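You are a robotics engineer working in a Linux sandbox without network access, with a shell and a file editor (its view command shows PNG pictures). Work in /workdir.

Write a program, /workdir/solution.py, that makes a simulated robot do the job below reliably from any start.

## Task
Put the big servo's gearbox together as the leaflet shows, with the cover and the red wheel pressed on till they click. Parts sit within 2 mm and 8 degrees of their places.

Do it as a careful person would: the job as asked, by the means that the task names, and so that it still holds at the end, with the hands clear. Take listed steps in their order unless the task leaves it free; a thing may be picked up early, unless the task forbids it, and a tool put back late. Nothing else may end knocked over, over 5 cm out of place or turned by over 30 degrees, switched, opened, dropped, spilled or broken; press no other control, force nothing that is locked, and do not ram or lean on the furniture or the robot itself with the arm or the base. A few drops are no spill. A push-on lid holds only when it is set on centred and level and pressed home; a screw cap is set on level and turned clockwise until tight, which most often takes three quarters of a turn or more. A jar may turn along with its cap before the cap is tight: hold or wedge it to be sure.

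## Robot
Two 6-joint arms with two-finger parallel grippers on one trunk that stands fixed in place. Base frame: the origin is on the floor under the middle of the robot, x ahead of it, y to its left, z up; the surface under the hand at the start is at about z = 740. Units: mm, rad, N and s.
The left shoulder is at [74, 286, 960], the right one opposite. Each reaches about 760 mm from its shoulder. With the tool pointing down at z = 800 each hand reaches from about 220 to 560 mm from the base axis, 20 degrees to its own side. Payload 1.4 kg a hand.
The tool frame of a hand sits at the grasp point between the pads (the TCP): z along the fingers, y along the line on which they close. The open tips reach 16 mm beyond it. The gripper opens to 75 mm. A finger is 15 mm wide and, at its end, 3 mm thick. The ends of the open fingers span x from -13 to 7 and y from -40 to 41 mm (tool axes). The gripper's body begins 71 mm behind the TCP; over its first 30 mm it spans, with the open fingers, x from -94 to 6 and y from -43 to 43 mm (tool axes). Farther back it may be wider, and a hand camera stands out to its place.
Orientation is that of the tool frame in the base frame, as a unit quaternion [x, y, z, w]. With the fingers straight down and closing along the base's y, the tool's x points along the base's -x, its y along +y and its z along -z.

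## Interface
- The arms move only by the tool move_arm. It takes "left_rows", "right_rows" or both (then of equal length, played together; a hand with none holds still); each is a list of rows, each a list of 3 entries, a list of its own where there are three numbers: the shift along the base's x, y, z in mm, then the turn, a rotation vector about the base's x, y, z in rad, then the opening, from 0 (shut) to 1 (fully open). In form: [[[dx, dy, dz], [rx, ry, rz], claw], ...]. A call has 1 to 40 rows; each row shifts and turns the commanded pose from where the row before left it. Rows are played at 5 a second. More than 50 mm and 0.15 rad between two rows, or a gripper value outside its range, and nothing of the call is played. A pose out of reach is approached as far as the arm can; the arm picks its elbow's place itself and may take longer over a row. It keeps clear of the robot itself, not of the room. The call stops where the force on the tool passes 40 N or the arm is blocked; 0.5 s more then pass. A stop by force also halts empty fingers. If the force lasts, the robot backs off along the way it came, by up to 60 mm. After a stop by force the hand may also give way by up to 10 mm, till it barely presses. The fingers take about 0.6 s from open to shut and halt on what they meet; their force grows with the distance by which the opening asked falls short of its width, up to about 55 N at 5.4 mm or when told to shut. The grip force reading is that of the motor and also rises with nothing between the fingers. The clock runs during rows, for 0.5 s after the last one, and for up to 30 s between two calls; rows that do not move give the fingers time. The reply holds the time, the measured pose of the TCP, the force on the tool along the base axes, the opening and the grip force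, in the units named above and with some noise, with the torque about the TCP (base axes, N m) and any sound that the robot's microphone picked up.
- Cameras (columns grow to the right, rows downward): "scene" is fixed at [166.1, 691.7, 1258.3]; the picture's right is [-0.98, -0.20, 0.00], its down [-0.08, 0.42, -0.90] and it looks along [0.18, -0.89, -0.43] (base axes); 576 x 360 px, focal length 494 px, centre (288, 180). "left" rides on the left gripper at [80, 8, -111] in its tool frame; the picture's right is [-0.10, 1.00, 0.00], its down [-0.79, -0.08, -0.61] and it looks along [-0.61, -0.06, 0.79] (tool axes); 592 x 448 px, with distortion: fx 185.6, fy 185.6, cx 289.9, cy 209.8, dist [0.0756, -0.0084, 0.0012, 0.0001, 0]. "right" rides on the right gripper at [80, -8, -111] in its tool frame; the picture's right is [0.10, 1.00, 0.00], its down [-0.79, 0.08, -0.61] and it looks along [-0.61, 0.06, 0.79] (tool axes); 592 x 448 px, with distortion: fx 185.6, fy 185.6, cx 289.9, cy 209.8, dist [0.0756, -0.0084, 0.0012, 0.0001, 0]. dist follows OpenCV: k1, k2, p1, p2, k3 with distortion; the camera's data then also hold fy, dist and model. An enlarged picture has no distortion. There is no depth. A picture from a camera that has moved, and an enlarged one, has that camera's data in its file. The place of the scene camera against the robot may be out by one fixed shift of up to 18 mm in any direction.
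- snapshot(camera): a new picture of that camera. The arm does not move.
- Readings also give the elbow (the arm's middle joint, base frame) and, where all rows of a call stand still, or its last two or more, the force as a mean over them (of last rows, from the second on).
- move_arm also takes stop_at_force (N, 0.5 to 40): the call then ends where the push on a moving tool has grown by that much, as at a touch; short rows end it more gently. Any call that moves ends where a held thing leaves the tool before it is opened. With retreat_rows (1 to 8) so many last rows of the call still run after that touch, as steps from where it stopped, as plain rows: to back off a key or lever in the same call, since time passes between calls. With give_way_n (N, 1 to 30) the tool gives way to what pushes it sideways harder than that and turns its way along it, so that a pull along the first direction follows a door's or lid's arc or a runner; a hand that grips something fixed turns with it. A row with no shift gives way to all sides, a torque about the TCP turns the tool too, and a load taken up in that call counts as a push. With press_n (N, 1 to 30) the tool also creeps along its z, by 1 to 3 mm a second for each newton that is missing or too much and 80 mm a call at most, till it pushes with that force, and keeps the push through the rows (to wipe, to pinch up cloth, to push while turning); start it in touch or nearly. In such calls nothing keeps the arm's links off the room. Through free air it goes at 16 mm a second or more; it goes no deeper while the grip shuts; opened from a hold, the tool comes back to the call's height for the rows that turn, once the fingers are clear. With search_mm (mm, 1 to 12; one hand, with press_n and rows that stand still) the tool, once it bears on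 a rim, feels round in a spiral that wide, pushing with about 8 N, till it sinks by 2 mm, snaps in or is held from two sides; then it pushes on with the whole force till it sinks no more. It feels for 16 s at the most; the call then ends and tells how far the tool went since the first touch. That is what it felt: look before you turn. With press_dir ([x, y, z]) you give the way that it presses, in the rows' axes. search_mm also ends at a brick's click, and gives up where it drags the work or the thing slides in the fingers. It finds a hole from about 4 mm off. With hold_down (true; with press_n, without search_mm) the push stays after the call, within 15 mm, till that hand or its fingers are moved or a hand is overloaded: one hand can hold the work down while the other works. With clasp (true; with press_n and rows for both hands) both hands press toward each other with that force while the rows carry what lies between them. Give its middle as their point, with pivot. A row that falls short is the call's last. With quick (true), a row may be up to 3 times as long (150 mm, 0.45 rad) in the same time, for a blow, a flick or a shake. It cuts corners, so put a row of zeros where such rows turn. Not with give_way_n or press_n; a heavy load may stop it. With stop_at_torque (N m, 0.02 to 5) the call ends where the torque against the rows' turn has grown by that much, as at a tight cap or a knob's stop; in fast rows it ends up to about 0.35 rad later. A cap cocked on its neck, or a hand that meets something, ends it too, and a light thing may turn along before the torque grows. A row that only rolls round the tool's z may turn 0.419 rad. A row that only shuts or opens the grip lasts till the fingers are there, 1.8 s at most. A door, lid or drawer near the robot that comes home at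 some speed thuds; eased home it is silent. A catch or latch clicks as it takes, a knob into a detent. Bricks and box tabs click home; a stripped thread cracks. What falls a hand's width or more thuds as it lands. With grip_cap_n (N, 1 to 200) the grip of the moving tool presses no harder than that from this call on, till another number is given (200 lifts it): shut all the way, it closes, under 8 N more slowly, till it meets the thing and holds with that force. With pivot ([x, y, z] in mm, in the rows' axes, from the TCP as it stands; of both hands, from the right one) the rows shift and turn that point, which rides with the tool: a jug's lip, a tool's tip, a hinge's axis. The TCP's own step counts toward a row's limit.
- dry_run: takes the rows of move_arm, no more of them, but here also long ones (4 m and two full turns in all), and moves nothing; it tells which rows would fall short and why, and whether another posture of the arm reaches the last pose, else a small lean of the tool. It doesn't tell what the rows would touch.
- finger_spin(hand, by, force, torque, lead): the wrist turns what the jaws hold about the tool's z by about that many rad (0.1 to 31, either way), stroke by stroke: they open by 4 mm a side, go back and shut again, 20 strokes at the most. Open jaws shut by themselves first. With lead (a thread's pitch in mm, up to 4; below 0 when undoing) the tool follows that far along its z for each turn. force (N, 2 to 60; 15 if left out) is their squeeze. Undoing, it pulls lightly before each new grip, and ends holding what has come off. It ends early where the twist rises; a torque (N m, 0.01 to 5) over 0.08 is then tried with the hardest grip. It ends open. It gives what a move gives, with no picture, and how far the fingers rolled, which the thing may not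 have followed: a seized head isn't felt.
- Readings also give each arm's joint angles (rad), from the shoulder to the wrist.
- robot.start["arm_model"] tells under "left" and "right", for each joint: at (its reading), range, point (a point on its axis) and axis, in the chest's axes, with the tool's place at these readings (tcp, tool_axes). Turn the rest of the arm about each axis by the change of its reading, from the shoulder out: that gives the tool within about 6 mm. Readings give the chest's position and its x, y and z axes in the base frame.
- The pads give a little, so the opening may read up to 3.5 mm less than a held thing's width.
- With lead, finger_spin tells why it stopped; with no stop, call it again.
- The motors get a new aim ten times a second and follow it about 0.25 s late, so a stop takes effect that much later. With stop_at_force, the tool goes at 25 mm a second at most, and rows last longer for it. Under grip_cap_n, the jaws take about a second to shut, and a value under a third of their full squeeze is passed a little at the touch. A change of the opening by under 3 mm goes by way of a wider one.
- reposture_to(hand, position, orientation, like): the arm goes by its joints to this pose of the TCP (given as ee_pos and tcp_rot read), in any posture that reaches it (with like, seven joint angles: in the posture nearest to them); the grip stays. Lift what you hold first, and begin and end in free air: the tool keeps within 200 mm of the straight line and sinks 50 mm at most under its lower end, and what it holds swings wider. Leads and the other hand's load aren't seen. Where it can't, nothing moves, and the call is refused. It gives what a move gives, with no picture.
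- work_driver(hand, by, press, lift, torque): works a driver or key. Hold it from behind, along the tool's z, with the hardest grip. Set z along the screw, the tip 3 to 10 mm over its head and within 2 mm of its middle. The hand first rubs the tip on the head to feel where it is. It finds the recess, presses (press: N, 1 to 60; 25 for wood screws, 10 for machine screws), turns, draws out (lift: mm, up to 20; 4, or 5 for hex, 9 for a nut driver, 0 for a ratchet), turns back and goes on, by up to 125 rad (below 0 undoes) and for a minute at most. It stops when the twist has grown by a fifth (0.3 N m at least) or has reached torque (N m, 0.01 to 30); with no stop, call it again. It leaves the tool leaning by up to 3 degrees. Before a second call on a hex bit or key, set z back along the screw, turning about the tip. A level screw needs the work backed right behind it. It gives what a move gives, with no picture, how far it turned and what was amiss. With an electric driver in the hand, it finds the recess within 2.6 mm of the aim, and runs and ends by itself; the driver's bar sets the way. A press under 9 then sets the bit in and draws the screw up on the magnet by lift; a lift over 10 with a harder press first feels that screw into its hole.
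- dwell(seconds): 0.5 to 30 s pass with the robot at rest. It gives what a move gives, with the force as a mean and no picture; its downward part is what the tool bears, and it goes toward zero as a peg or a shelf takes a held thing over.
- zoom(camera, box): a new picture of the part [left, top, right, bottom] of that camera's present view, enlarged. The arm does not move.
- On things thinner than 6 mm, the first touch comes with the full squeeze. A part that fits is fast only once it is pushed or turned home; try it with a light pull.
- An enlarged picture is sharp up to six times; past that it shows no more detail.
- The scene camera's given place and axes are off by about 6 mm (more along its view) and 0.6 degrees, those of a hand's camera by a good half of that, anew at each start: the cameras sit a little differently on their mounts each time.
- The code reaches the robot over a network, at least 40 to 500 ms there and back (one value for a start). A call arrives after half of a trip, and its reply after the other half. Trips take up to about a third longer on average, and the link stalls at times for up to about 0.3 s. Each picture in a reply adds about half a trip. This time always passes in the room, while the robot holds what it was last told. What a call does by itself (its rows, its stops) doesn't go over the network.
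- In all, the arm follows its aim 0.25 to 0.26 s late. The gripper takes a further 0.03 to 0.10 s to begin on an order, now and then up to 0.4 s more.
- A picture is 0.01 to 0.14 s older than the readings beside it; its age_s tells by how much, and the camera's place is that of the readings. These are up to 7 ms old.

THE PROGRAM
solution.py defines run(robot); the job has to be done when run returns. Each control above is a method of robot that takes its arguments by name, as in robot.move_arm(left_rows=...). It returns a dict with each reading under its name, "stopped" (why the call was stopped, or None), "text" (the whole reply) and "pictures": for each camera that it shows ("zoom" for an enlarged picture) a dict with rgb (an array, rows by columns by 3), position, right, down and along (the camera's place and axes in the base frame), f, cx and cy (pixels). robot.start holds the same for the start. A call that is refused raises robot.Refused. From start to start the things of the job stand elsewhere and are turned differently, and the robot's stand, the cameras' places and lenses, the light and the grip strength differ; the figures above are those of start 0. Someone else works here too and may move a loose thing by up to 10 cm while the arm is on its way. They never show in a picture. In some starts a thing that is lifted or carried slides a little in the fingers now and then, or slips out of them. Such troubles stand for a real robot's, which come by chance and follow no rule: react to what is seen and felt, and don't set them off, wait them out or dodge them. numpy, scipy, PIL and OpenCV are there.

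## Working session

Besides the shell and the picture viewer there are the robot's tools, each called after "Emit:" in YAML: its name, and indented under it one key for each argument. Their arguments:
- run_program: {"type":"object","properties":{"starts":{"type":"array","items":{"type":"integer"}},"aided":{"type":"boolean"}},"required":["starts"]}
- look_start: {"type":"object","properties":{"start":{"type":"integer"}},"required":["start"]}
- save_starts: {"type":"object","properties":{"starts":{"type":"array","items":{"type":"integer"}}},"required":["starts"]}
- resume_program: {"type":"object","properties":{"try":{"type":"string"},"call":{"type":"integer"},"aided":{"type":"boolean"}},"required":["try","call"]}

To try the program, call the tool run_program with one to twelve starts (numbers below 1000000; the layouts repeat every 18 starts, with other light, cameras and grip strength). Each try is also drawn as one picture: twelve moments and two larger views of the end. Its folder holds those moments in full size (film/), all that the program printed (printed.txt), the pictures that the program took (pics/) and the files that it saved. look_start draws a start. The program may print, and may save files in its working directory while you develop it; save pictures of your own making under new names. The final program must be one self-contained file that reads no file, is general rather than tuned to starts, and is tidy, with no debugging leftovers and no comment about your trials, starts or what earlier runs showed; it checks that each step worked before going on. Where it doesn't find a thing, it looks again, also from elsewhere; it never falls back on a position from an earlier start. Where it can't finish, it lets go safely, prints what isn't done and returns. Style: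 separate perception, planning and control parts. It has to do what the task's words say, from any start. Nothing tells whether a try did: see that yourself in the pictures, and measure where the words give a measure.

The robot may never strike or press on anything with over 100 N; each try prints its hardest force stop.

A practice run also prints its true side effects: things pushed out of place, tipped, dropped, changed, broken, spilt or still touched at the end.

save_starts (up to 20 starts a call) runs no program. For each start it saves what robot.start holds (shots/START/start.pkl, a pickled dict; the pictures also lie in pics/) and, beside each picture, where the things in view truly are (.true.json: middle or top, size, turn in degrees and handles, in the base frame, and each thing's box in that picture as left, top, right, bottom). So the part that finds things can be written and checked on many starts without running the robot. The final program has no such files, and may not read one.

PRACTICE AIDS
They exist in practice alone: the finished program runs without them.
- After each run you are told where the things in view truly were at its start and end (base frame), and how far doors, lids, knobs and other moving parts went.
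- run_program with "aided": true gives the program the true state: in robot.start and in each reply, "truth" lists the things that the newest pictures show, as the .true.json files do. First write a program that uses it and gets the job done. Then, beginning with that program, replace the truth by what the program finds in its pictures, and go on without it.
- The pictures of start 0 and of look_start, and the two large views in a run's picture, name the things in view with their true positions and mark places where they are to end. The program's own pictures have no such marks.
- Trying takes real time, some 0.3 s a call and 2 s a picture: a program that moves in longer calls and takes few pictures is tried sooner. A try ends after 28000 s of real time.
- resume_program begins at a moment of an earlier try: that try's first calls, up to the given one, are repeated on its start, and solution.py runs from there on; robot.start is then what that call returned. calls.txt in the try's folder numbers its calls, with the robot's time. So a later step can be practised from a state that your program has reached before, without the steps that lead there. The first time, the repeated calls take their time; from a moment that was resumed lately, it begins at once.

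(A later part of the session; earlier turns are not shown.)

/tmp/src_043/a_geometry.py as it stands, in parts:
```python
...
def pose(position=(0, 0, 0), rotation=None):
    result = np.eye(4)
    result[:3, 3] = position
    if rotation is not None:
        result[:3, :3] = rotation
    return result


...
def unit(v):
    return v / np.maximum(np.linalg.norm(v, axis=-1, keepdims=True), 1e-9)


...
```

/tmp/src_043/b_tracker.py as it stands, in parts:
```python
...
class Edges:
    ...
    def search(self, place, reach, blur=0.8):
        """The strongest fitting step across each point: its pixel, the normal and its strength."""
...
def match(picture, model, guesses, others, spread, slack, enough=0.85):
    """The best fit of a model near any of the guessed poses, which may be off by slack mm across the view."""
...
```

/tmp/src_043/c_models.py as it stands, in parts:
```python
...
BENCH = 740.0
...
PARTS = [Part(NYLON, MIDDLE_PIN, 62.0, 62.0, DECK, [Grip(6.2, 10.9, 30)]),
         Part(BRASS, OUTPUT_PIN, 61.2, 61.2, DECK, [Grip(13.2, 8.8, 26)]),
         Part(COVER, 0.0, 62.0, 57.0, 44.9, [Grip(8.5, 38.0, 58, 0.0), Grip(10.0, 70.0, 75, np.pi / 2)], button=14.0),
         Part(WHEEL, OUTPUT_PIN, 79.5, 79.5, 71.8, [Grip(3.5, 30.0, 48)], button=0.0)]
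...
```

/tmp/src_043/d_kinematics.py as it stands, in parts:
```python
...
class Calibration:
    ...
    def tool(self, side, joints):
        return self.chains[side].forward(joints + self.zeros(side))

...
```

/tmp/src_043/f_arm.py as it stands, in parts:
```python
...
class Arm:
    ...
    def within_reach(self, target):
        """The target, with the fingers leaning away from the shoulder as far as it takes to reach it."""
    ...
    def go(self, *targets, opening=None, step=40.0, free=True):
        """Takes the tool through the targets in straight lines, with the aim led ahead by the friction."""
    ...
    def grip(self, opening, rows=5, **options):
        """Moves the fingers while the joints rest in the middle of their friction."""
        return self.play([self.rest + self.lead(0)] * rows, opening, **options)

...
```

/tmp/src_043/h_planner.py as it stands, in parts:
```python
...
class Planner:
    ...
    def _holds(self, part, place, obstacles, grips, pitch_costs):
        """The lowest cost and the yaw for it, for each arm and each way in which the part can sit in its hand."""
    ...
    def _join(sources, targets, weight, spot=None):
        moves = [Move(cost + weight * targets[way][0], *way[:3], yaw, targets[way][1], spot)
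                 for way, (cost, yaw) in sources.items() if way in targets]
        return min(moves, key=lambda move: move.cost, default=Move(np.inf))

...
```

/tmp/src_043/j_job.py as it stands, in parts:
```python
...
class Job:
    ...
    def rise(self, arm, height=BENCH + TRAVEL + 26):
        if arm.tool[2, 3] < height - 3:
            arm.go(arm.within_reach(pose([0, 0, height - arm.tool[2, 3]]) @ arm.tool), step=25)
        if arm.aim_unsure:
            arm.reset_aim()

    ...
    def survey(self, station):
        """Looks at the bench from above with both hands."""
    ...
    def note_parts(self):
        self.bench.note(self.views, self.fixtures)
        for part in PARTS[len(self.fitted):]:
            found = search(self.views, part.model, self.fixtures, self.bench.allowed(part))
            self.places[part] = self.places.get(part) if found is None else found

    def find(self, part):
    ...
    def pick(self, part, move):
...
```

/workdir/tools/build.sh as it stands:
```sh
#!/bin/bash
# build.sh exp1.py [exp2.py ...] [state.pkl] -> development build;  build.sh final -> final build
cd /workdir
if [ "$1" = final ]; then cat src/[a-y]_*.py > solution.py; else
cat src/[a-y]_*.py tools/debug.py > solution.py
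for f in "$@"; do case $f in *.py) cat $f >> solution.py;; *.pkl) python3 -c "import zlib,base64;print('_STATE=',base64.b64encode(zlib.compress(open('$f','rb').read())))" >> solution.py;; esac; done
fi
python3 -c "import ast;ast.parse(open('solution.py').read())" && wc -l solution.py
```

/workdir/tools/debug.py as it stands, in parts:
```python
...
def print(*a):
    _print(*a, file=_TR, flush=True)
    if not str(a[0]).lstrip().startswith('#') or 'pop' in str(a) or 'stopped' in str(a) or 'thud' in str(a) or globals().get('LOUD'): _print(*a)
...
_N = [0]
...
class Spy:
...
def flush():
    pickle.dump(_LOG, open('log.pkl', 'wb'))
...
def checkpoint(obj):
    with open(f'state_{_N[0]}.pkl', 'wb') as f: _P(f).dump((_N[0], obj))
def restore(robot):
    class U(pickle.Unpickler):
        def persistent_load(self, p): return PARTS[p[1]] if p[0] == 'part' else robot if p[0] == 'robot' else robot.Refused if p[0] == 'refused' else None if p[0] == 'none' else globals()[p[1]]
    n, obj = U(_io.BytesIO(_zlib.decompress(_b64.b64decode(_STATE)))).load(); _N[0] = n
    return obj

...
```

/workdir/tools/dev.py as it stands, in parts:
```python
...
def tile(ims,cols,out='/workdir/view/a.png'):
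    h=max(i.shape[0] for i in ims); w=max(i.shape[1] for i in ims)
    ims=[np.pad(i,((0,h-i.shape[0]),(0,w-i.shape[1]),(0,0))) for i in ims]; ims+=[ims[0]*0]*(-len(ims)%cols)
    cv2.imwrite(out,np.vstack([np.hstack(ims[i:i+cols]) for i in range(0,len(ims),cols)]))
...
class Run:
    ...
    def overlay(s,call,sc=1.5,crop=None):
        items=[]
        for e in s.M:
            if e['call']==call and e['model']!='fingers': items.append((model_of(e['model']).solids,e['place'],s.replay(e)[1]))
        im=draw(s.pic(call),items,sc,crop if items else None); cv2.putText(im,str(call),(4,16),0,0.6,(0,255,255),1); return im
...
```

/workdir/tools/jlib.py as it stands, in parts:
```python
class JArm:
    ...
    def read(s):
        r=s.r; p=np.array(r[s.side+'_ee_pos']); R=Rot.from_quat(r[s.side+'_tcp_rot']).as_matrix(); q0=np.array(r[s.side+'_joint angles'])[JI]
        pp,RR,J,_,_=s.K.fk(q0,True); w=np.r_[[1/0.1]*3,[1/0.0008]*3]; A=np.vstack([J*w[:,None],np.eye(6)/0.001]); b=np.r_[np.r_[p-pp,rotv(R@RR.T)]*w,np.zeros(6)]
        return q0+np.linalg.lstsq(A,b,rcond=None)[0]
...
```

View /workdir/view/a.png

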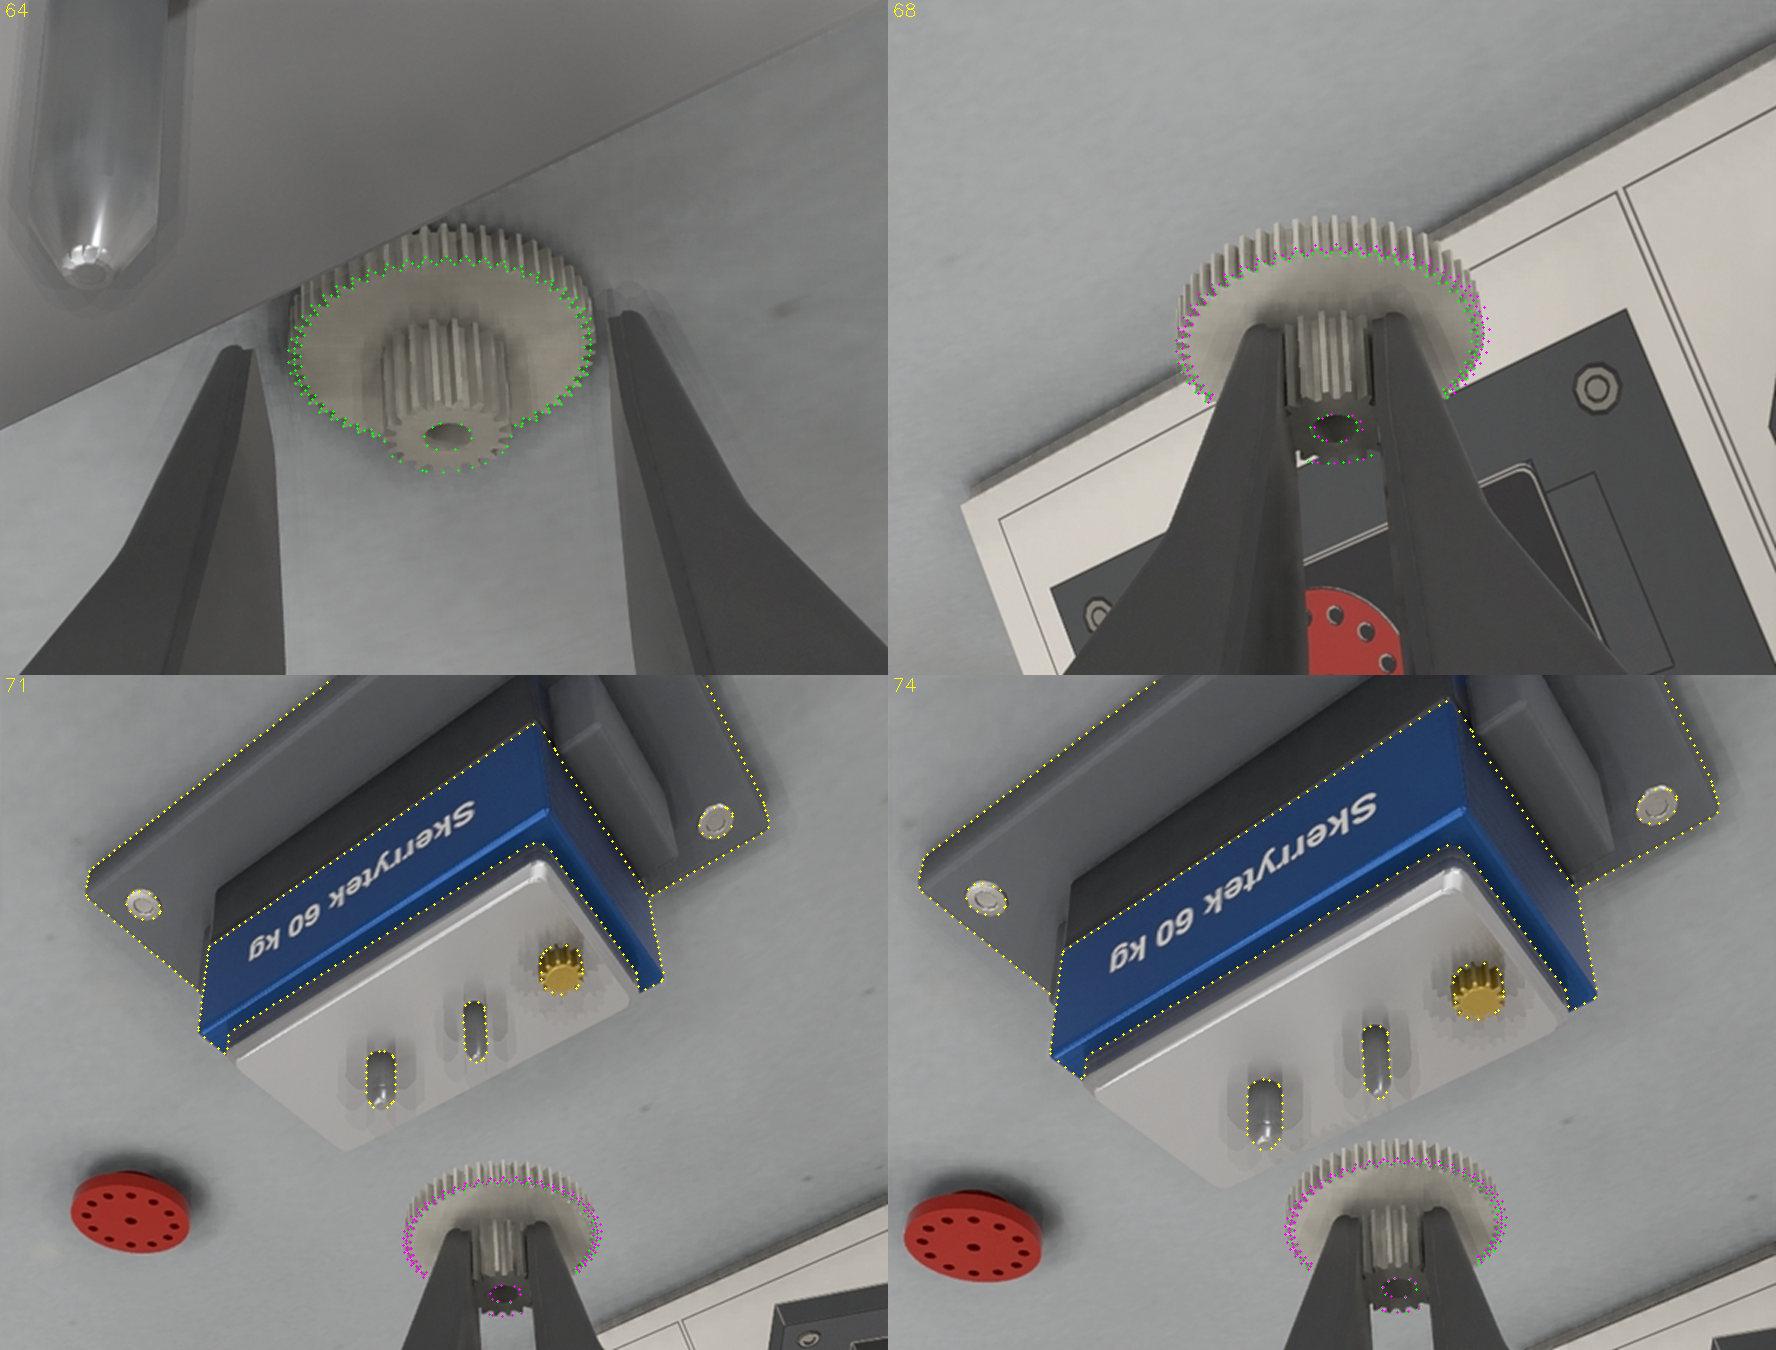

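```bash
cd /workdir && cat > tools/t_depth.py <<'EOF'
import glob,re,numpy as np
np.set_printoptions(precision=1,suppress=True,linewidth=200)
res={}
for f in sorted(glob.glob('runs/038*/trace.txt')+glob.glob('runs/04*/trace.txt')):
    pre=first=last=None
    for l in open(f):
        m=re.search(r'at \[(.*?)\] in tool \[(.*?)\] (.*)',l)
        if m: pre=np.array(m[2].split(),float); prez=float(m[1].split()[2]); presh=float(m[3].split()[-1]); first=None
        m=re.match(r'#\d+ (nylon|outpu|cover|red w).*held \[(.*?)\] \[(.*?)\] w \S+ (.*)',l)
        if m:
            h=np.array(m[2].split(),float)*[-1,1,-1]
            if first is None: first=h; sh=m[4]; pitch=float(m[3].split()[0])
            r=re.search(r'rel \[(.*?)\]',l)
            if r: last=(m[1],np.array(r[1].split(),float),h,float(re.search(r'F (\S+)',l)[1]))
        if 'SEATED' in l and last and last[0] in('nylon','outpu') and last[1][2]<53:
            # error along the sight, positive = too near
            ray=np.array([-0.5,0,0.866]); up=0.866 if abs(pitch)<3 else np.cos(np.radians(30-pitch))
            e_used=(last[1][2]-51.2)/up
            e_first=e_used-(first-last[2])@ray; e_pre=e_used-(pre-last[2])@ray
            res.setdefault(last[0],[]).append((e_first,e_pre))
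            if last[0]=='nylon': print(f[5:17],f'pitch {pitch:.0f} F {last[3]:.0f} loose {e_first:.1f} pre {e_pre:.1f} z {prez}',presh,sh)
            last=None
for k,v in res.items(): print(k,np.mean(v,0),np.std(v,0),np.abs(v).max(0))
EOF
python3 tools/t_depth.py
```

```text
038_start40/ pitch -6 F 3 loose 0.2 pre -0.1 z 740.0 0.99 0.77
038_start41/ pitch 0 F 2 loose -0.0 pre -0.2 z 739.2 1.0 0.81
038_start43/ pitch -0 F 2 loose -0.1 pre -0.3 z 736.4 1.0 0.79
038_start45/ pitch -14 F 4 loose -0.4 pre -1.3 z 740.3 0.89 0.70
038_start47/ pitch 0 F 3 loose -0.1 pre -0.1 z 739.3 1.0 0.83
038_start50/ pitch -0 F 4 loose 0.4 pre -0.0 z 737.1 1.0 0.70
038_start51/ pitch -1 F 5 loose -0.2 pre 0.1 z 738.6 0.91 0.58
038_start54/ pitch -0 F 2 loose 0.2 pre -0.1 z 736.4 1.0 0.76
038_start55/ pitch -0 F 2 loose -0.3 pre -0.4 z 737.1 0.97 0.76
038_start64/ pitch -7 F 2 loose -0.2 pre -0.7 z 737.5 0.95 0.78
038_start71/ pitch -14 F 1 loose -0.1 pre -0.5 z 737.6 0.94 0.76
041_start41/ pitch 0 F 3 loose -0.1 pre -0.3 z 738.1 1.0 0.83
041_start50/ pitch -0 F 4 loose 0.7 pre 0.2 z 736.9 0.99 0.76
041_start54/ pitch -0 F 5 loose 0.1 pre -0.0 z 736.5 1.0 0.78
041_start60/ pitch -21 F 4 loose 0.6 pre 2.1 z 739.8 0.82 0.64
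042_start100 pitch -7 F 0 loose 0.7 pre 0.6 z 738.0 0.94 0.79
042_start101 pitch -7 F 1 loose -0.0 pre -0.1 z 739.0 1.0 0.81
042_start102 pitch -14 F 3 loose -0.2 pre -0.5 z 736.3 0.96 0.81
042_start103 pitch -0 F 3 loose -0.3 pre -0.2 z 740.1 1.0 0.80
042_start104 pitch -0 F 4 loose 0.2 pre 0.0 z 736.8 1.0 0.72
042_start105 pitch -0 F 4 loose -0.1 pre -0.1 z 738.0 0.99 0.80
042_start106 pitch -0 F 4 loose -0.2 pre -0.3 z 738.7 0.99 0.68
042_start107 pitch -13 F 2 loose -0.0 pre -0.3 z 738.4 0.95 0.82
042_start108 pitch -0 F 2 loose 0.1 pre -0.0 z 735.7 1.0 0.73
042_start109 pitch -0 F 5 loose 1.3 pre 0.0 z 737.4 0.94 0.68
042_start110 pitch -8 F 3 loose 0.8 pre -0.4 z 736.1 0.89 0.71
042_start111 pitch -7 F 4 loose -0.4 pre -0.2 z 737.5 0.95 0.78
043_start104 pitch -0 F 4 loose 0.0 pre -0.5 z 737.0 1.0 0.74 0.73
043_start109 pitch 0 F 2 loose 0.5 pre -0.1 z 737.3 0.91 0.67 0.69
043_start36/ pitch -1 F 3 loose -0.2 pre -0.3 z 736.2 1.0 0.76 0.78
043_start41/ pitch -0 F 2 loose -0.1 pre -0.2 z 737.8 1.0 0.81 0.84
043_start50/ pitch -0 F 4 loose 0.4 pre 0.0 z 736.9 0.99 0.75 0.77
043_start54/ pitch -0 F 3 loose -0.0 pre -0.0 z 736.5 1.0 0.75 0.77
044_start112 pitch -6 F 3 loose -0.2 pre -0.2 z 739.0 1.0 0.38 0.77
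044_start113 pitch 0 F 3 loose -0.1 pre -0.1 z 738.9 1.0 0.94 0.94
044_start114 pitch -21 F 3 loose -0.0 pre -0.2 z 740.4 0.8 0.64 0.62
044_start115 pitch -0 F 2 loose -0.6 pre -0.8 z 737.0 1.0 0.96 0.97
044_start116 pitch -8 F 4 loose -0.3 pre -0.5 z 738.4 0.9 0.67 0.69
044_start117 pitch -13 F 4 loose -0.5 pre -0.4 z 740.2 0.87 0.57 0.57
044_start118 pitch -7 F 4 loose 0.1 pre -0.2 z 737.6 0.97 0.76 0.78
044_start119 pitch -6 F 2 loose -0.2 pre -0.4 z 739.3 1.0 0.55 0.86
044_start120 pitch -15 F 4 loose 0.0 pre 0.2 z 737.0 0.94 0.40 0.86
044_start121 pitch 0 F 4 loose 0.2 pre 0.1 z 740.2 1.0 0.75 0.76
044_start122 pitch -0 F 4 loose -0.2 pre -0.6 z 736.6 1.0 0.76 0.77
044_start123 pitch -20 F 4 loose -0.3 pre -0.2 z 739.1 0.92 0.75 0.76
nylon [ 0.  -0.2] [0.4 0.5] [1.3 2.1]
outpu [0.  0.6] [0.5 1.1] [1.6 5.3]
```

```bash
cd /workdir && cat tools/moves.py; python3 tools/moves.py 044_start121 150 168; grep -l "left the tool" runs/*/trace.txt runs/*/printed.txt; grep -h "SEATED cover" runs/0[23]*/trace.txt runs/0[23]*/printed.txt | awk '{print $9,$10}' | sort | uniq -c | sort -k2 -n | tail -12
```

```text
exec(open('/workdir/tools/dev.py').read())
R=Run(sys.argv[1]); a,b=int(sys.argv[2]),int(sys.argv[3]); side='left'
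for e in R.L:
    if e['kind'] in('move_arm','dwell'):
        side=([k[:-5] for k in e['kw'] if k.endswith('_rows')] or [side])[0]
        if a<=e['call']<=b:
            rp=e['reply']; rows=e['kw'].get(side+'_rows')
            extra=[l for l in rp['text'].splitlines() if not l.startswith(('left_','right_','time','chest','left joints','right joints'))]
            print(e['call'],e['kind'][:4],side[0],rp[side+'_ee_pos'],np.array2string(np.array(rp[side+'_joint angles'])[JOINTS],precision=3),'F',rp[side+'_wrist_force'],rp[side+'_grip_width'], '' if rows is None else f"{np.sum([x[0] for x in rows],0).round(1)} {len(rows)}",*extra)
150 move r [318.1, -164.5, 762.9] [ 0.497  0.396  2.304  0.279  1.398 -0.845] F [-0.2, -0.4, 1.5] 58.8 [ -1.5   0.7 -12.1] 6
151 dwel r [318.0, -164.5, 762.8] [ 0.497  0.396  2.304  0.279  1.398 -0.845] F [0.9, -0.5, 1.9] 58.8 
153 move r [318.4, -164.6, 763.3] [ 0.497  0.394  2.304  0.279  1.4   -0.845] F [1.1, 1.0, 0.8] 37.3 [7.3 2.3 8.7] 6
154 move r [319.6, -164.8, 869.9] [ 0.494  0.108  2.145  0.703  1.4   -0.85 ] F [-0.2, -1.0, -1.6] 37.3 [  2.3   1.  115.9] 9
155 dwel r [319.4, -164.9, 870.0] [ 0.494  0.108  2.145  0.705  1.4   -0.85 ] F [0.6, -0.7, -2.8] 37.3 
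157 move r [286.8, -35.3, 777.7] [ 0.874  0.522  2.005  0.574  1.337 -1.499] F [0.5, 1.1, 1.1] 0.3 [ -41.2  122.7 -113.1] 19 stopped in row 19 (right hand): the held thing left the tool; the commanded pose is now the measured one
158 dwel r [286.8, -35.3, 777.8] [ 0.874  0.52   2.005  0.574  1.337 -1.499] F [0.7, 0.2, -1.6] 0.3 
159 move r [283.0, -38.9, 765.9] [ 0.874  0.557  2.005  0.567  1.335 -1.499] F [-0.9, -0.3, 0.8] 0.3 [ -2.3  -2.7 -17. ] 2
160 move r [281.2, -41.7, 759.6] [ 0.874  0.578  2.005  0.565  1.335 -1.499] F [-1.8, -1.9, 8.3] 0.3 [ -3.6  -4.3 -11.9] 2
161 move r [280.6, -41.6, 759.0] [ 0.876  0.578  2.005  0.565  1.335 -1.497] F [-1.8, -1.6, 10.8] 0.3 [-2.3 -2.8 -6.4] 2
162 move r [280.6, -41.5, 759.0] [ 0.876  0.578  2.005  0.565  1.335 -1.497] F [-1.4, -1.9, 10.4] 0.3 [0. 0. 0.] 2
163 move r [280.6, -41.5, 759.0] [ 0.876  0.578  2.005  0.565  1.335 -1.497] F [-1.9, -1.8, 10.8] 0.3 [0. 0. 0.] 2
164 move r [280.6, -41.5, 759.0] [ 0.876  0.578  2.005  0.565  1.335 -1.497] F [-2.1, -1.9, 10.6] 0.3 [0. 0. 0.] 2
165 move r [276.4, -45.3, 760.5] [ 0.876  0.576  2.004  0.593  1.333 -1.496] F [0.9, 0.1, 1.0] 11.0 [ 2.8  3.3 16.5] 5
166 move r [275.1, -47.4, 802.5] [ 0.876  0.466  1.97   0.738  1.332 -1.497] F [1.4, 0.8, -3.1] 11.1 [-0.9  1.3 54.1] 8
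167 dwel r [275.2, -47.3, 802.6] [ 0.876  0.466  1.97   0.738  1.332 -1.497] F [0.3, 0.5, -2.0] 11.1 
168 move r [274.3, -50.2, 869.9] [ 0.873  0.339  1.852  0.99   1.333 -1.503] F [0.2, -0.8, -2.1] 11.1 [-3.7 -4.9 68. ] 7
runs/038_start54/trace.txt
runs/041_start41/trace.txt
runs/044_start121/trace.txt
runs/038_start54/printed.txt
runs/041_start41/printed.txt
runs/044_start121/printed.txt
      1 0. -0.3
      1 0. 0.
      1 0. 0.2
      1 0. 1.4
      2 -0. -0.1
      1 0.1 0.4
      1 0.1 1.9
      2 0.1 0.1
      3 0.1 0.2
      1 0.2 -0.
      1 1.2 0.1
      2 1.5 0.3
```

```bash
cd /workdir && python3 - <<'EOF'
exec(open('tools/dev.py').read())
R=Run('044_start121'); print(list(R.files))
cs=[c for c in R.files if 155<=c<=215][:6]
tile([R.overlay(c,1) for c in cs],3)
EOF
```

```text
[5, 6, 7, 8, 13, 14, 18, 23, 28, 35, 36, 40, 44, 49, 56, 59, 62, 66, 69, 73, 76, 79, 82, 85, 87, 89, 96, 102, 105, 108, 112, 116, 119, 122, 124, 126, 133, 140, 141, 146, 149, 152, 156, 173, 177, 184, 185, 190, 194, 197, 201, 206, 207, 212, 213, 218, 219, 225, 226, 231, 232, 237, 238, 243, 247, 252, 256, 262, 263, 268, 273, 278, 279, 284, 285, 290, 291, 296, 297, 302, 303, 308, 309, 314, 318, 324, 325, 330, 331, 336, 340, 345, 346, 351, 352, 358, 359, 364, 365, 370, 371, 376, 377, 382, 386, 391, 392, 397, 398, 403, 407, 412, 413, 418, 422]
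```

View /workdir/view/a.png

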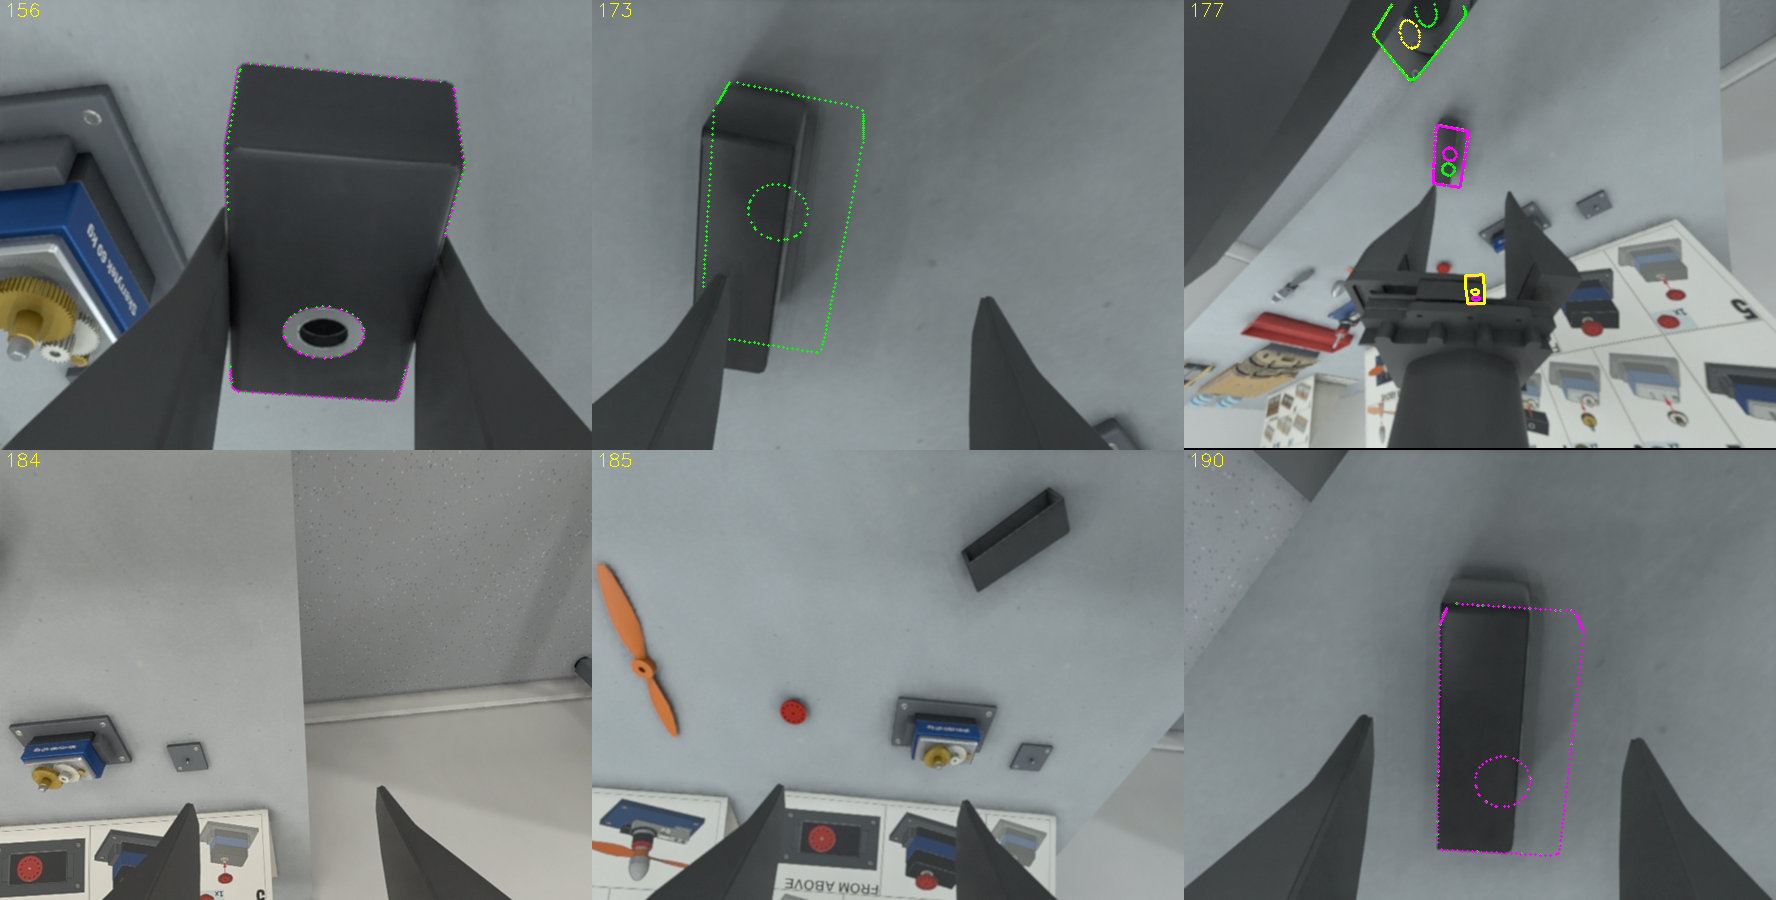

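```bash
cd /workdir && grep -B3 -A3 "left the tool" runs/038_start54/trace.txt runs/041_start41/trace.txt | cut -c1-220; ls exp; ls runs/044_start121/film runs/044_start121/state*; grep -h "SEATED cover" runs/0[23]*/trace.txt runs/0[23]*/printed.txt | cut -c1-100 | sort -u | head -60
```

```text
runs/038_start54/trace.txt-#169  at [241.1 -25.8 736.9] in tool [-1.2 -2.4 28.1] 0.94
runs/038_start54/trace.txt-#180  at [241.1 -25.8 736.9] in tool [-1.3 -3.5 27.1] 0.95
runs/038_start54/trace.txt-#194 cover creep,creep,creep,creep,creep,creep,creep,creep,creep,creep,grip,go F -2 held [  1.3   -0.25 -25.83] [-7.6  0.8] w 37.3 0.93
runs/038_start54/trace.txt:   #195 stopped: stopped in row 10 (left hand): the held thing left the tool; the commanded pose is now the measured one
runs/038_start54/trace.txt-the cover is not seen in the hand
runs/038_start54/trace.txt-#202 PLAN cover at [204.  23.] yaw -166: left cost 0.9 pitch -0.12 yaw 14->269 
runs/038_start54/trace.txt-the cover is not where it was
--
runs/041_start41/trace.txt-#64  at [223.2  59.9 739.7] in tool [-9.3  0.7 36.3] 0.48 1.00
runs/041_start41/trace.txt-#67  at [223.7  59.5 739.6] in tool [-5.6 -0.5 23.7] 0.93
runs/041_start41/trace.txt-#71 nylon grip,go      F -1 held [  5.59   0.28 -23.28] [19.4 -1.3] w 7.9 0.79
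runs/041_start41/trace.txt:   #74 stopped: stopped in row 1 (right hand): the held thing left the tool; the commanded pose is now the measured one
runs/041_start41/trace.txt-#80 PLAN nylon gear at [289. -12.] yaw 85 tilt 0: right grip 10.9 cost 0.0 pitch 0.0 yaw 51->41 
runs/041_start41/trace.txt-#86  at [291.9 -11.2 737.6] in tool [-6.4 -1.1 72.7] 0.60 1.00
runs/041_start41/trace.txt-#89  at [291.7 -10.9 738. ] in tool [-2.5 -1.6 34.6] 0.63 1.00
base.py
e1.py
e2.py
e3.py
e4.py
e5.py
e6.py
e7.py
e8.py
e9.py
f_arm_old.txt
job0.py
keep1.py
keep2.py
pop1.py
pop2.py
pop3.py
s1.py
runs/044_start121/state_133.pkl
runs/044_start121/state_167.pkl
runs/044_start121/state_177.pkl
runs/044_start121/state_194.pkl
runs/044_start121/state_201.pkl
runs/044_start121/state_247.pkl
runs/044_start121/state_256.pkl
runs/044_start121/state_273.pkl
runs/044_start121/state_318.pkl
runs/044_start121/state_340.pkl
runs/044_start121/state_386.pkl
runs/044_start121/state_407.pkl
runs/044_start121/state_49.pkl
runs/044_start121/state_96.pkl

runs/044_start121/film:
00_0s.png
01_25s.png
02_66s.png
03_94s.png
04_132s.png
05_171s.png
06_245s.png
07_305s.png
08_436s.png
09_571s.png
10_758s.png
11_822s.png
#167 SEATED cover True t 263 [ 0.1 -0.1 -0.1 -0.1 -0.3 -0.1] 0.95 1.00
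#173 SEATED cover True t 269 [-0.1  0.1  0.   0.   0.4  0.1] 0.98 1.00
#184 SEATED cover True t 315 [-0.   0.1  0.1  0.2  0.5 -0.4] 0.81 1.00
#187 SEATED cover True t 339 [-0.1 -0.   0.1  0.1  0.3 -0.1] 0.96 1.00
#189 SEATED cover True t 326 [-0.1  0.2  1.2  0.1  0.5 -0. ] 0.84 1.00
#190 SEATED cover True t 318 [-0.  -0.1 -0.1  0.  -0.1  0.1] 0.92 1.00
#190 SEATED cover True t 321 [-0.2 -0.2  1.5  0.3  0.5 -0.2] 0.82 1.00
#196 SEATED cover True t 301 [-0.1 -0.1 -0.   0.2  0.2 -0. ] 0.98 1.00
#196 SEATED cover True t 334 [ 0.1  0.  -0.3  0.2  0.1 -0.2] 0.93 1.00
#198 SEATED cover True t 271 [ 0.   0.  -0.1 -0.  -0.5  0.1] 0.93 1.00
#198 SEATED cover True t 343 [-0.2  0.1  0.1  0.1  0.4 -0.1] 0.98 1.00
#199 SEATED cover True t 334 [-0.2  0.  -0.3 -0.  -0.1 -0.2] 0.91 1.00
#202 SEATED cover True t 341 [ 0.  -0.  -0.1  0.1  0.5 -0.2] 0.83 0.99
#205 SEATED cover True t 302 [ 0.3 -0.1  0.3  0.1 -0.7 -0. ] 0.91 1.00
#212 SEATED cover True t 368 [ 0.1  0.   0.2 -0.1 -0.6  0.2] 0.95 1.00
#217 SEATED cover True t 377 [ 0.8 -0.1  1.3  0.2 -0.5  0.1] 0.90 0.97
#223 SEATED cover True t 315 [ 0.3  0.1  0.2 -0.  -0.2 -0.3] 0.91 0.98
#224 SEATED cover True t 369 [-0.2  0.2  0.2 -0.   0.4 -0.1] 0.94 1.00
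#238 SEATED cover True t 385 [ 0.1  0.1  0.4 -0.2 -0.6 -0.5] 0.91 0.99
#248 SEATED cover True t 449 [ 2.   0.   1.4 -0.1  0.1  0. ] 0.95 0.95
#304 SEATED cover True t 432 [ 1.3  0.1  1.9 -0.  -1.1 -0.6] 0.92 0.94
#490 SEATED cover True t 591 [ 0.6 -0.1  1.   0.1 -0.6 -0.3] 0.89 1.00
#592 SEATED cover True t 706 [ 1.2 -0.2  1.5  0.2 -0.6 -0.2] 0.96 0.96
```

```bash
cd /workdir && cat > exp/drop1.py <<'EOF'

def run(robot):
    robot = Spy(robot); job = restore(robot); rng = np.random.default_rng(SEED)
    names = {'nylon gear': 'nylon gear', 'output gear': 'output gear', 'cover': 'gear cover', 'red wheel': 'servo wheel'}
    inner = robot.robot.move_arm; cut = [None]
    class R2:
        def __getattr__(s, n): return getattr(robot_, n)
        def move_arm(s, **kw):
            if cut[0] is not None:
                for k in kw:
                    if k.endswith('_rows'):
                        for row in kw[k][int(cut[0] * len(kw[k])):]: row[2] = 1.0
                cut[0] = None
            return inner(**kw)
    robot_ = robot.robot; robot.robot = R2()
    try:
        for part in ORDER:
            part = PARTS[part]
            for n in range(5):
                try:
                    place = job.find(part)
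                    others = [(o.model, job.places[o]) for o in PARTS if o is not part and job.places[o] is not None]
                    holds = job.planner._holds(part, place, job.fixtures + others, part.grips[:1], dict.fromkeys(job.planner.PITCHES, 0))
                    move = Planner._join(holds, holds, 0)
                    if move.arm is None: print('no hold'); break
                    job.pick(part, move); arm = move.arm
                    d = unit(np.r_[np.array([330, -20]) - arm.tool[:2, 3] + rng.normal(0, 30, 2), 0]) * 130
                    cut[0] = rng.uniform(0.15, 0.35)
                    arm.go(arm.within_reach(pose(d) @ arm.tool)); arm.grip(75, 3); job.watch = None
                    job.rise(arm); job.survey(job.STATIONS[0]); job.note_parts()
                    t = robot.truth[names[part.name]]; print('DROP', part.name, place[:2, 3].round(), {k: t[k] for k in t if k not in ('name', 'box')})
                    if abs(t['middle'][2] - BENCH - part.model.height / 2) > 1.3: print('TUMBLED at call', _N[0]); checkpoint(job); break
                except job.troubles as e:
                    print('trouble', e); job.places[part] = None
                    for a in job.arms: a.grip(75, 3); job.rise(a)
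    finally: flush()
EOF
echo "SEED=1; ORDER=[3,1,0,2]" > exp/p.py; ls runs/044_start112/state* runs/044_start117/state* runs/044_start120/state*; f=$(ls runs/044_start117/state_*.pkl | sort -t_ -k3 -n | head -1); echo $f; tools/build.sh exp/drop1.py exp/p.py $f
```

```text
runs/044_start112/state_128.pkl
runs/044_start112/state_171.pkl
runs/044_start112/state_50.pkl
runs/044_start112/state_91.pkl
runs/044_start117/state_128.pkl
runs/044_start117/state_162.pkl
runs/044_start117/state_208.pkl
runs/044_start117/state_48.pkl
runs/044_start117/state_89.pkl
runs/044_start120/state_137.pkl
runs/044_start120/state_193.pkl
runs/044_start120/state_49.pkl
runs/044_start120/state_97.pkl
runs/044_start117/state_48.pkl
1921 solution.py
```

Emit:
resume_program:
  try: "044_start117"
  call: 48
  aided: true

```text
start 117: the program crashed; ended at 132 s after 29 calls; force stops 0; side effects: none; picture: runs/045_start117/film.png
truly, at the start (base frame, mm): nylon gear middle [438.0, -53.0, 746.0], turned 140.0 degrees; output gear middle [398.0, 255.0, 753.0], turned 56.0 degrees; gear cover middle [276.0, -56.0, 751.0], turned 13.0 degrees; servo wheel middle [359.0, 139.0, 745.0], turned 8.0 degrees; new propeller middle [395.0, -250.0, 746.0], turned 0.0 degrees; spinner nut middle [330.0, -315.0, 755.0], turned -90.0 degrees; cracked propeller middle [265.0, -390.0, 746.0], turned -90.0 degrees; leaflet middle [702.0, 42.0, 873.0], turned -101.0 degrees
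truly, at the end (base frame, mm): nylon gear middle [438.0, -53.0, 746.0], turned 140.0 degrees; output gear middle [398.0, 255.0, 753.0], turned 56.0 degrees; gear cover middle [276.0, -56.0, 751.0], turned 13.0 degrees; servo wheel middle [379.0, 129.0, 745.0], turned -26.0 degrees; new propeller middle [395.0, -250.0, 746.0], turned 0.0 degrees; spinner nut middle [330.0, -315.0, 755.0], turned -90.0 degrees; cracked propeller middle [265.0, -390.0, 746.0], turned -90.0 degrees
   #66 text: heard: thud
DROP red wheel [361. 144.] {'centre': [379.0, 129.0, 745.0], 'size': [30.0, 30.0, 11.0], 'yaw': -26.0, 'tilt': 180, 'foot_top_z': [740.0, 751.0]}
Traceback (most recent call last):
  File "solution.py", line 1915, in run
    if abs(t['middle'][2] - BENCH - part.model.height / 2) > 1.3: print('TUMBLED at call', _N[0]); checkpoint(job); break
           ~^^^^^^^^^^
KeyError: 'middle'
```

```bash
cd /workdir && sed -i "s/t\['middle'\]\[2\] - BENCH - part.model.height \/ 2) > 1.3/t.get('tilt', 0)) > 10/" exp/drop1.py && python3 - <<'EOF'
exec(open('tools/dev.py').read())
R=Run('045_start117'); print(R.files)
for e in R.L:
    if e['kind']!='match':
        for t in e['reply'].get('truth',[]) or []:
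            if t['name']=='servo wheel': print(e['call'],t)
fs=list(R.files.values())
tile([cv2.imread(f) for f in fs[-3:]],3)
EOF
```

```text
{55: '/workdir/runs/045_start117/pics/070_zoom.png', 58: '/workdir/runs/045_start117/pics/073_zoom.png', 61: '/workdir/runs/045_start117/pics/077_zoom.png', 65: '/workdir/runs/045_start117/pics/082_zoom.png', 76: '/workdir/runs/045_start117/pics/095_zoom.png', 77: '/workdir/runs/045_start117/pics/096_zoom.png'}
0 {'name': 'servo wheel', 'centre': [359.0, 139.0, 745.0], 'size': [30.0, 30.0, 11.0], 'yaw': 8.0, 'tilt': 0, 'foot_top_z': [740.0, 751.0]}
49 {'name': 'servo wheel', 'centre': [359.0, 139.0, 745.0], 'size': [30.0, 30.0, 11.0], 'yaw': 8.0, 'tilt': 0, 'foot_top_z': [740.0, 751.0]}
50 {'name': 'servo wheel', 'centre': [359.0, 139.0, 745.0], 'size': [30.0, 30.0, 11.0], 'yaw': 8.0, 'tilt': 0, 'foot_top_z': [740.0, 751.0]}
51 {'name': 'servo wheel', 'centre': [359.0, 139.0, 745.0], 'size': [30.0, 30.0, 11.0], 'yaw': 8.0, 'tilt': 0, 'foot_top_z': [740.0, 751.0]}
52 {'name': 'servo wheel', 'centre': [359.0, 139.0, 745.0], 'size': [30.0, 30.0, 11.0], 'yaw': 8.0, 'tilt': 0, 'foot_top_z': [740.0, 751.0]}
53 {'name': 'servo wheel', 'centre': [359.0, 139.0, 745.0], 'size': [30.0, 30.0, 11.0], 'yaw': 8.0, 'tilt': 0, 'foot_top_z': [740.0, 751.0]}
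54 {'name': 'servo wheel', 'centre': [359.0, 139.0, 745.0], 'size': [30.0, 30.0, 11.0], 'yaw': 8.0, 'tilt': 0, 'foot_top_z': [740.0, 751.0]}
55 {'name': 'servo wheel', 'centre': [359.0, 139.0, 745.0], 'size': [30.0, 30.0, 11.0], 'yaw': 8.0, 'tilt': 0, 'foot_top_z': [740.0, 751.0]}
56 {'name': 'servo wheel', 'centre': [359.0, 139.0, 745.0], 'size': [30.0, 30.0, 11.0], 'yaw': 8.0, 'tilt': 0, 'foot_top_z': [740.0, 751.0]}
57 {'name': 'servo wheel', 'centre': [359.0, 139.0, 745.0], 'size': [30.0, 30.0, 11.0], 'yaw': 8.0, 'tilt': 0, 'foot_top_z': [740.0, 751.0]}
58 {'name': 'servo wheel', 'centre': [359.0, 139.0, 745.0], 'size': [30.0, 30.0, 11.0], 'yaw': 8.0, 'tilt': 0, 'foot_top_z': [740.0, 751.0]}
59 {'name': 'servo wheel', 'centre': [359.0, 139.0, 745.0], 'size': [30.0, 30.0, 11.0], 'yaw': 8.0, 'tilt': 0, 'foot_top_z': [740.0, 751.0]}
60 {'name': 'servo wheel', 'centre': [359.0, 139.0, 745.0], 'size': [30.0, 30.0, 11.0], 'yaw': 8.0, 'tilt': 0, 'foot_top_z': [740.0, 751.0]}
61 {'name': 'servo wheel', 'centre': [359.0, 139.0, 745.0], 'size': [30.0, 30.0, 11.0], 'yaw': 8.0, 'tilt': 0, 'foot_top_z': [740.0, 751.0]}
62 {'name': 'servo wheel', 'centre': [359.0, 139.0, 746.0], 'size': [30.0, 30.0, 11.0], 'yaw': 8.0, 'tilt': 0, 'foot_top_z': [740.0, 751.0]}
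63 {'name': 'servo wheel', 'centre': [359.0, 139.0, 851.0], 'size': [30.0, 30.0, 11.0], 'yaw': 8.0, 'tilt': 1, 'foot_top_z': [845.0, 856.0]}
64 {'name': 'servo wheel', 'centre': [359.0, 139.0, 851.0], 'size': [30.0, 30.0, 11.0], 'yaw': 8.0, 'tilt': 1, 'foot_top_z': [845.0, 856.0]}
65 {'name': 'servo wheel', 'centre': [359.0, 138.0, 851.0], 'size': [30.0, 30.0, 11.0], 'yaw': 8.0, 'tilt': 1, 'foot_top_z': [845.0, 856.0]}
66 {'name': 'servo wheel', 'centre': [379.0, 129.0, 745.0], 'size': [30.0, 30.0, 11.0], 'yaw': -26.0, 'tilt': 180, 'foot_top_z': [740.0, 751.0]}
67 {'name': 'servo wheel', 'centre': [379.0, 129.0, 745.0], 'size': [30.0, 30.0, 11.0], 'yaw': -26.0, 'tilt': 180, 'foot_top_z': [740.0, 751.0]}
68 {'name': 'servo wheel', 'centre': [379.0, 129.0, 745.0], 'size': [30.0, 30.0, 11.0], 'yaw': -26.0, 'tilt': 180, 'foot_top_z': [740.0, 751.0]}
69 {'name': 'servo wheel', 'centre': [379.0, 129.0, 745.0], 'size': [30.0, 30.0, 11.0], 'yaw': -26.0, 'tilt': 180, 'foot_top_z': [740.0, 751.0]}
70 {'name': 'servo wheel', 'centre': [379.0, 129.0, 745.0], 'size': [30.0, 30.0, 11.0], 'yaw': -26.0, 'tilt': 180, 'foot_top_z': [740.0, 751.0]}
71 {'name': 'servo wheel', 'centre': [379.0, 129.0, 745.0], 'size': [30.0, 30.0, 11.0], 'yaw': -26.0, 'tilt': 180, 'foot_top_z': [740.0, 751.0]}
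72 {'name': 'servo wheel', 'centre': [379.0, 129.0, 745.0], 'size': [30.0, 30.0, 11.0], 'yaw': -26.0, 'tilt': 180, 'foot_top_z': [740.0, 751.0]}
73 {'name': 'servo wheel', 'centre': [379.0, 129.0, 745.0], 'size': [30.0, 30.0, 11.0], 'yaw': -26.0, 'tilt': 180, 'foot_top_z': [740.0, 751.0]}
74 {'name': 'servo wheel', 'centre': [379.0, 129.0, 745.0], 'size': [30.0, 30.0, 11.0], 'yaw': -26.0, 'tilt': 180, 'foot_top_z': [740.0, 751.0]}
75 {'name': 'servo wheel', 'centre': [379.0, 129.0, 745.0], 'size': [30.0, 30.0, 11.0], 'yaw': -26.0, 'tilt': 180, 'foot_top_z': [740.0, 751.0]}
76 {'name': 'servo wheel', 'centre': [379.0, 129.0, 745.0], 'size': [30.0, 30.0, 11.0], 'yaw': -26.0, 'tilt': 180, 'foot_top_z': [740.0, 751.0]}
77 {'name': 'servo wheel', 'centre': [379.0, 129.0, 745.0], 'size': [30.0, 30.0, 11.0], 'yaw': -26.0, 'tilt': 180, 'foot_top_z': [740.0, 751.0]}
```

View /workdir/view/a.png

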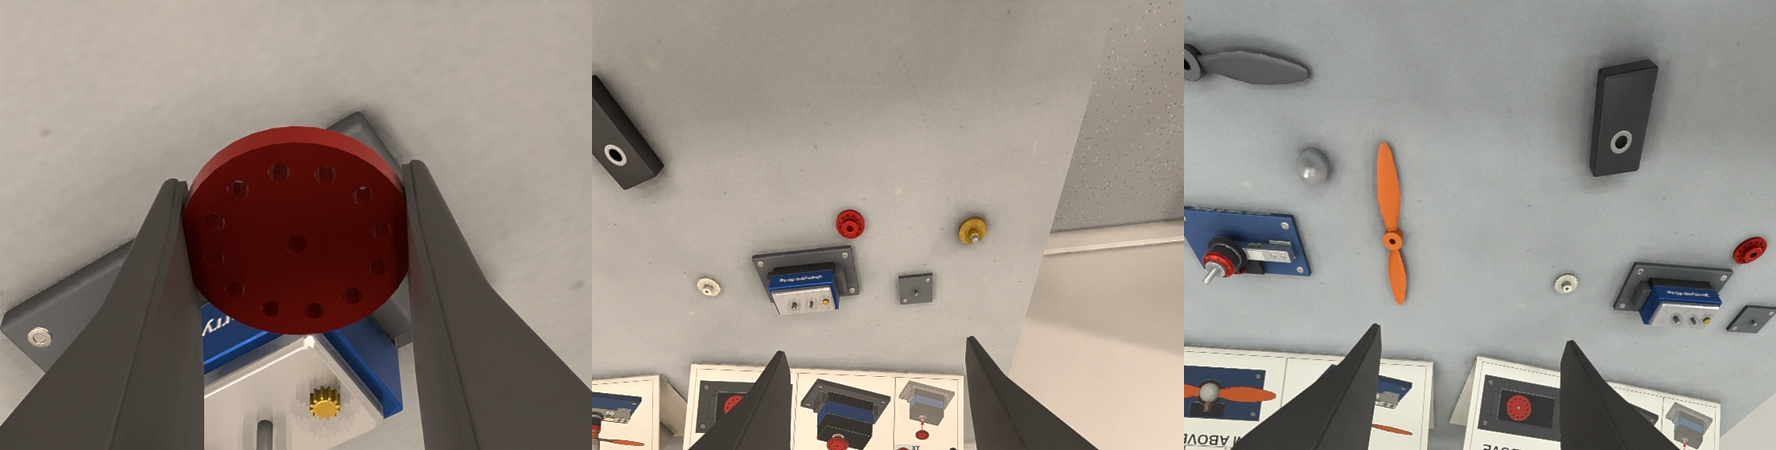

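```bash
cd /workdir && echo "SEED=2; ORDER=[1,0,2,3]" > exp/p.py; tools/build.sh exp/drop1.py exp/p.py runs/044_start117/state_48.pkl
```

```text
1921 solution.py
```

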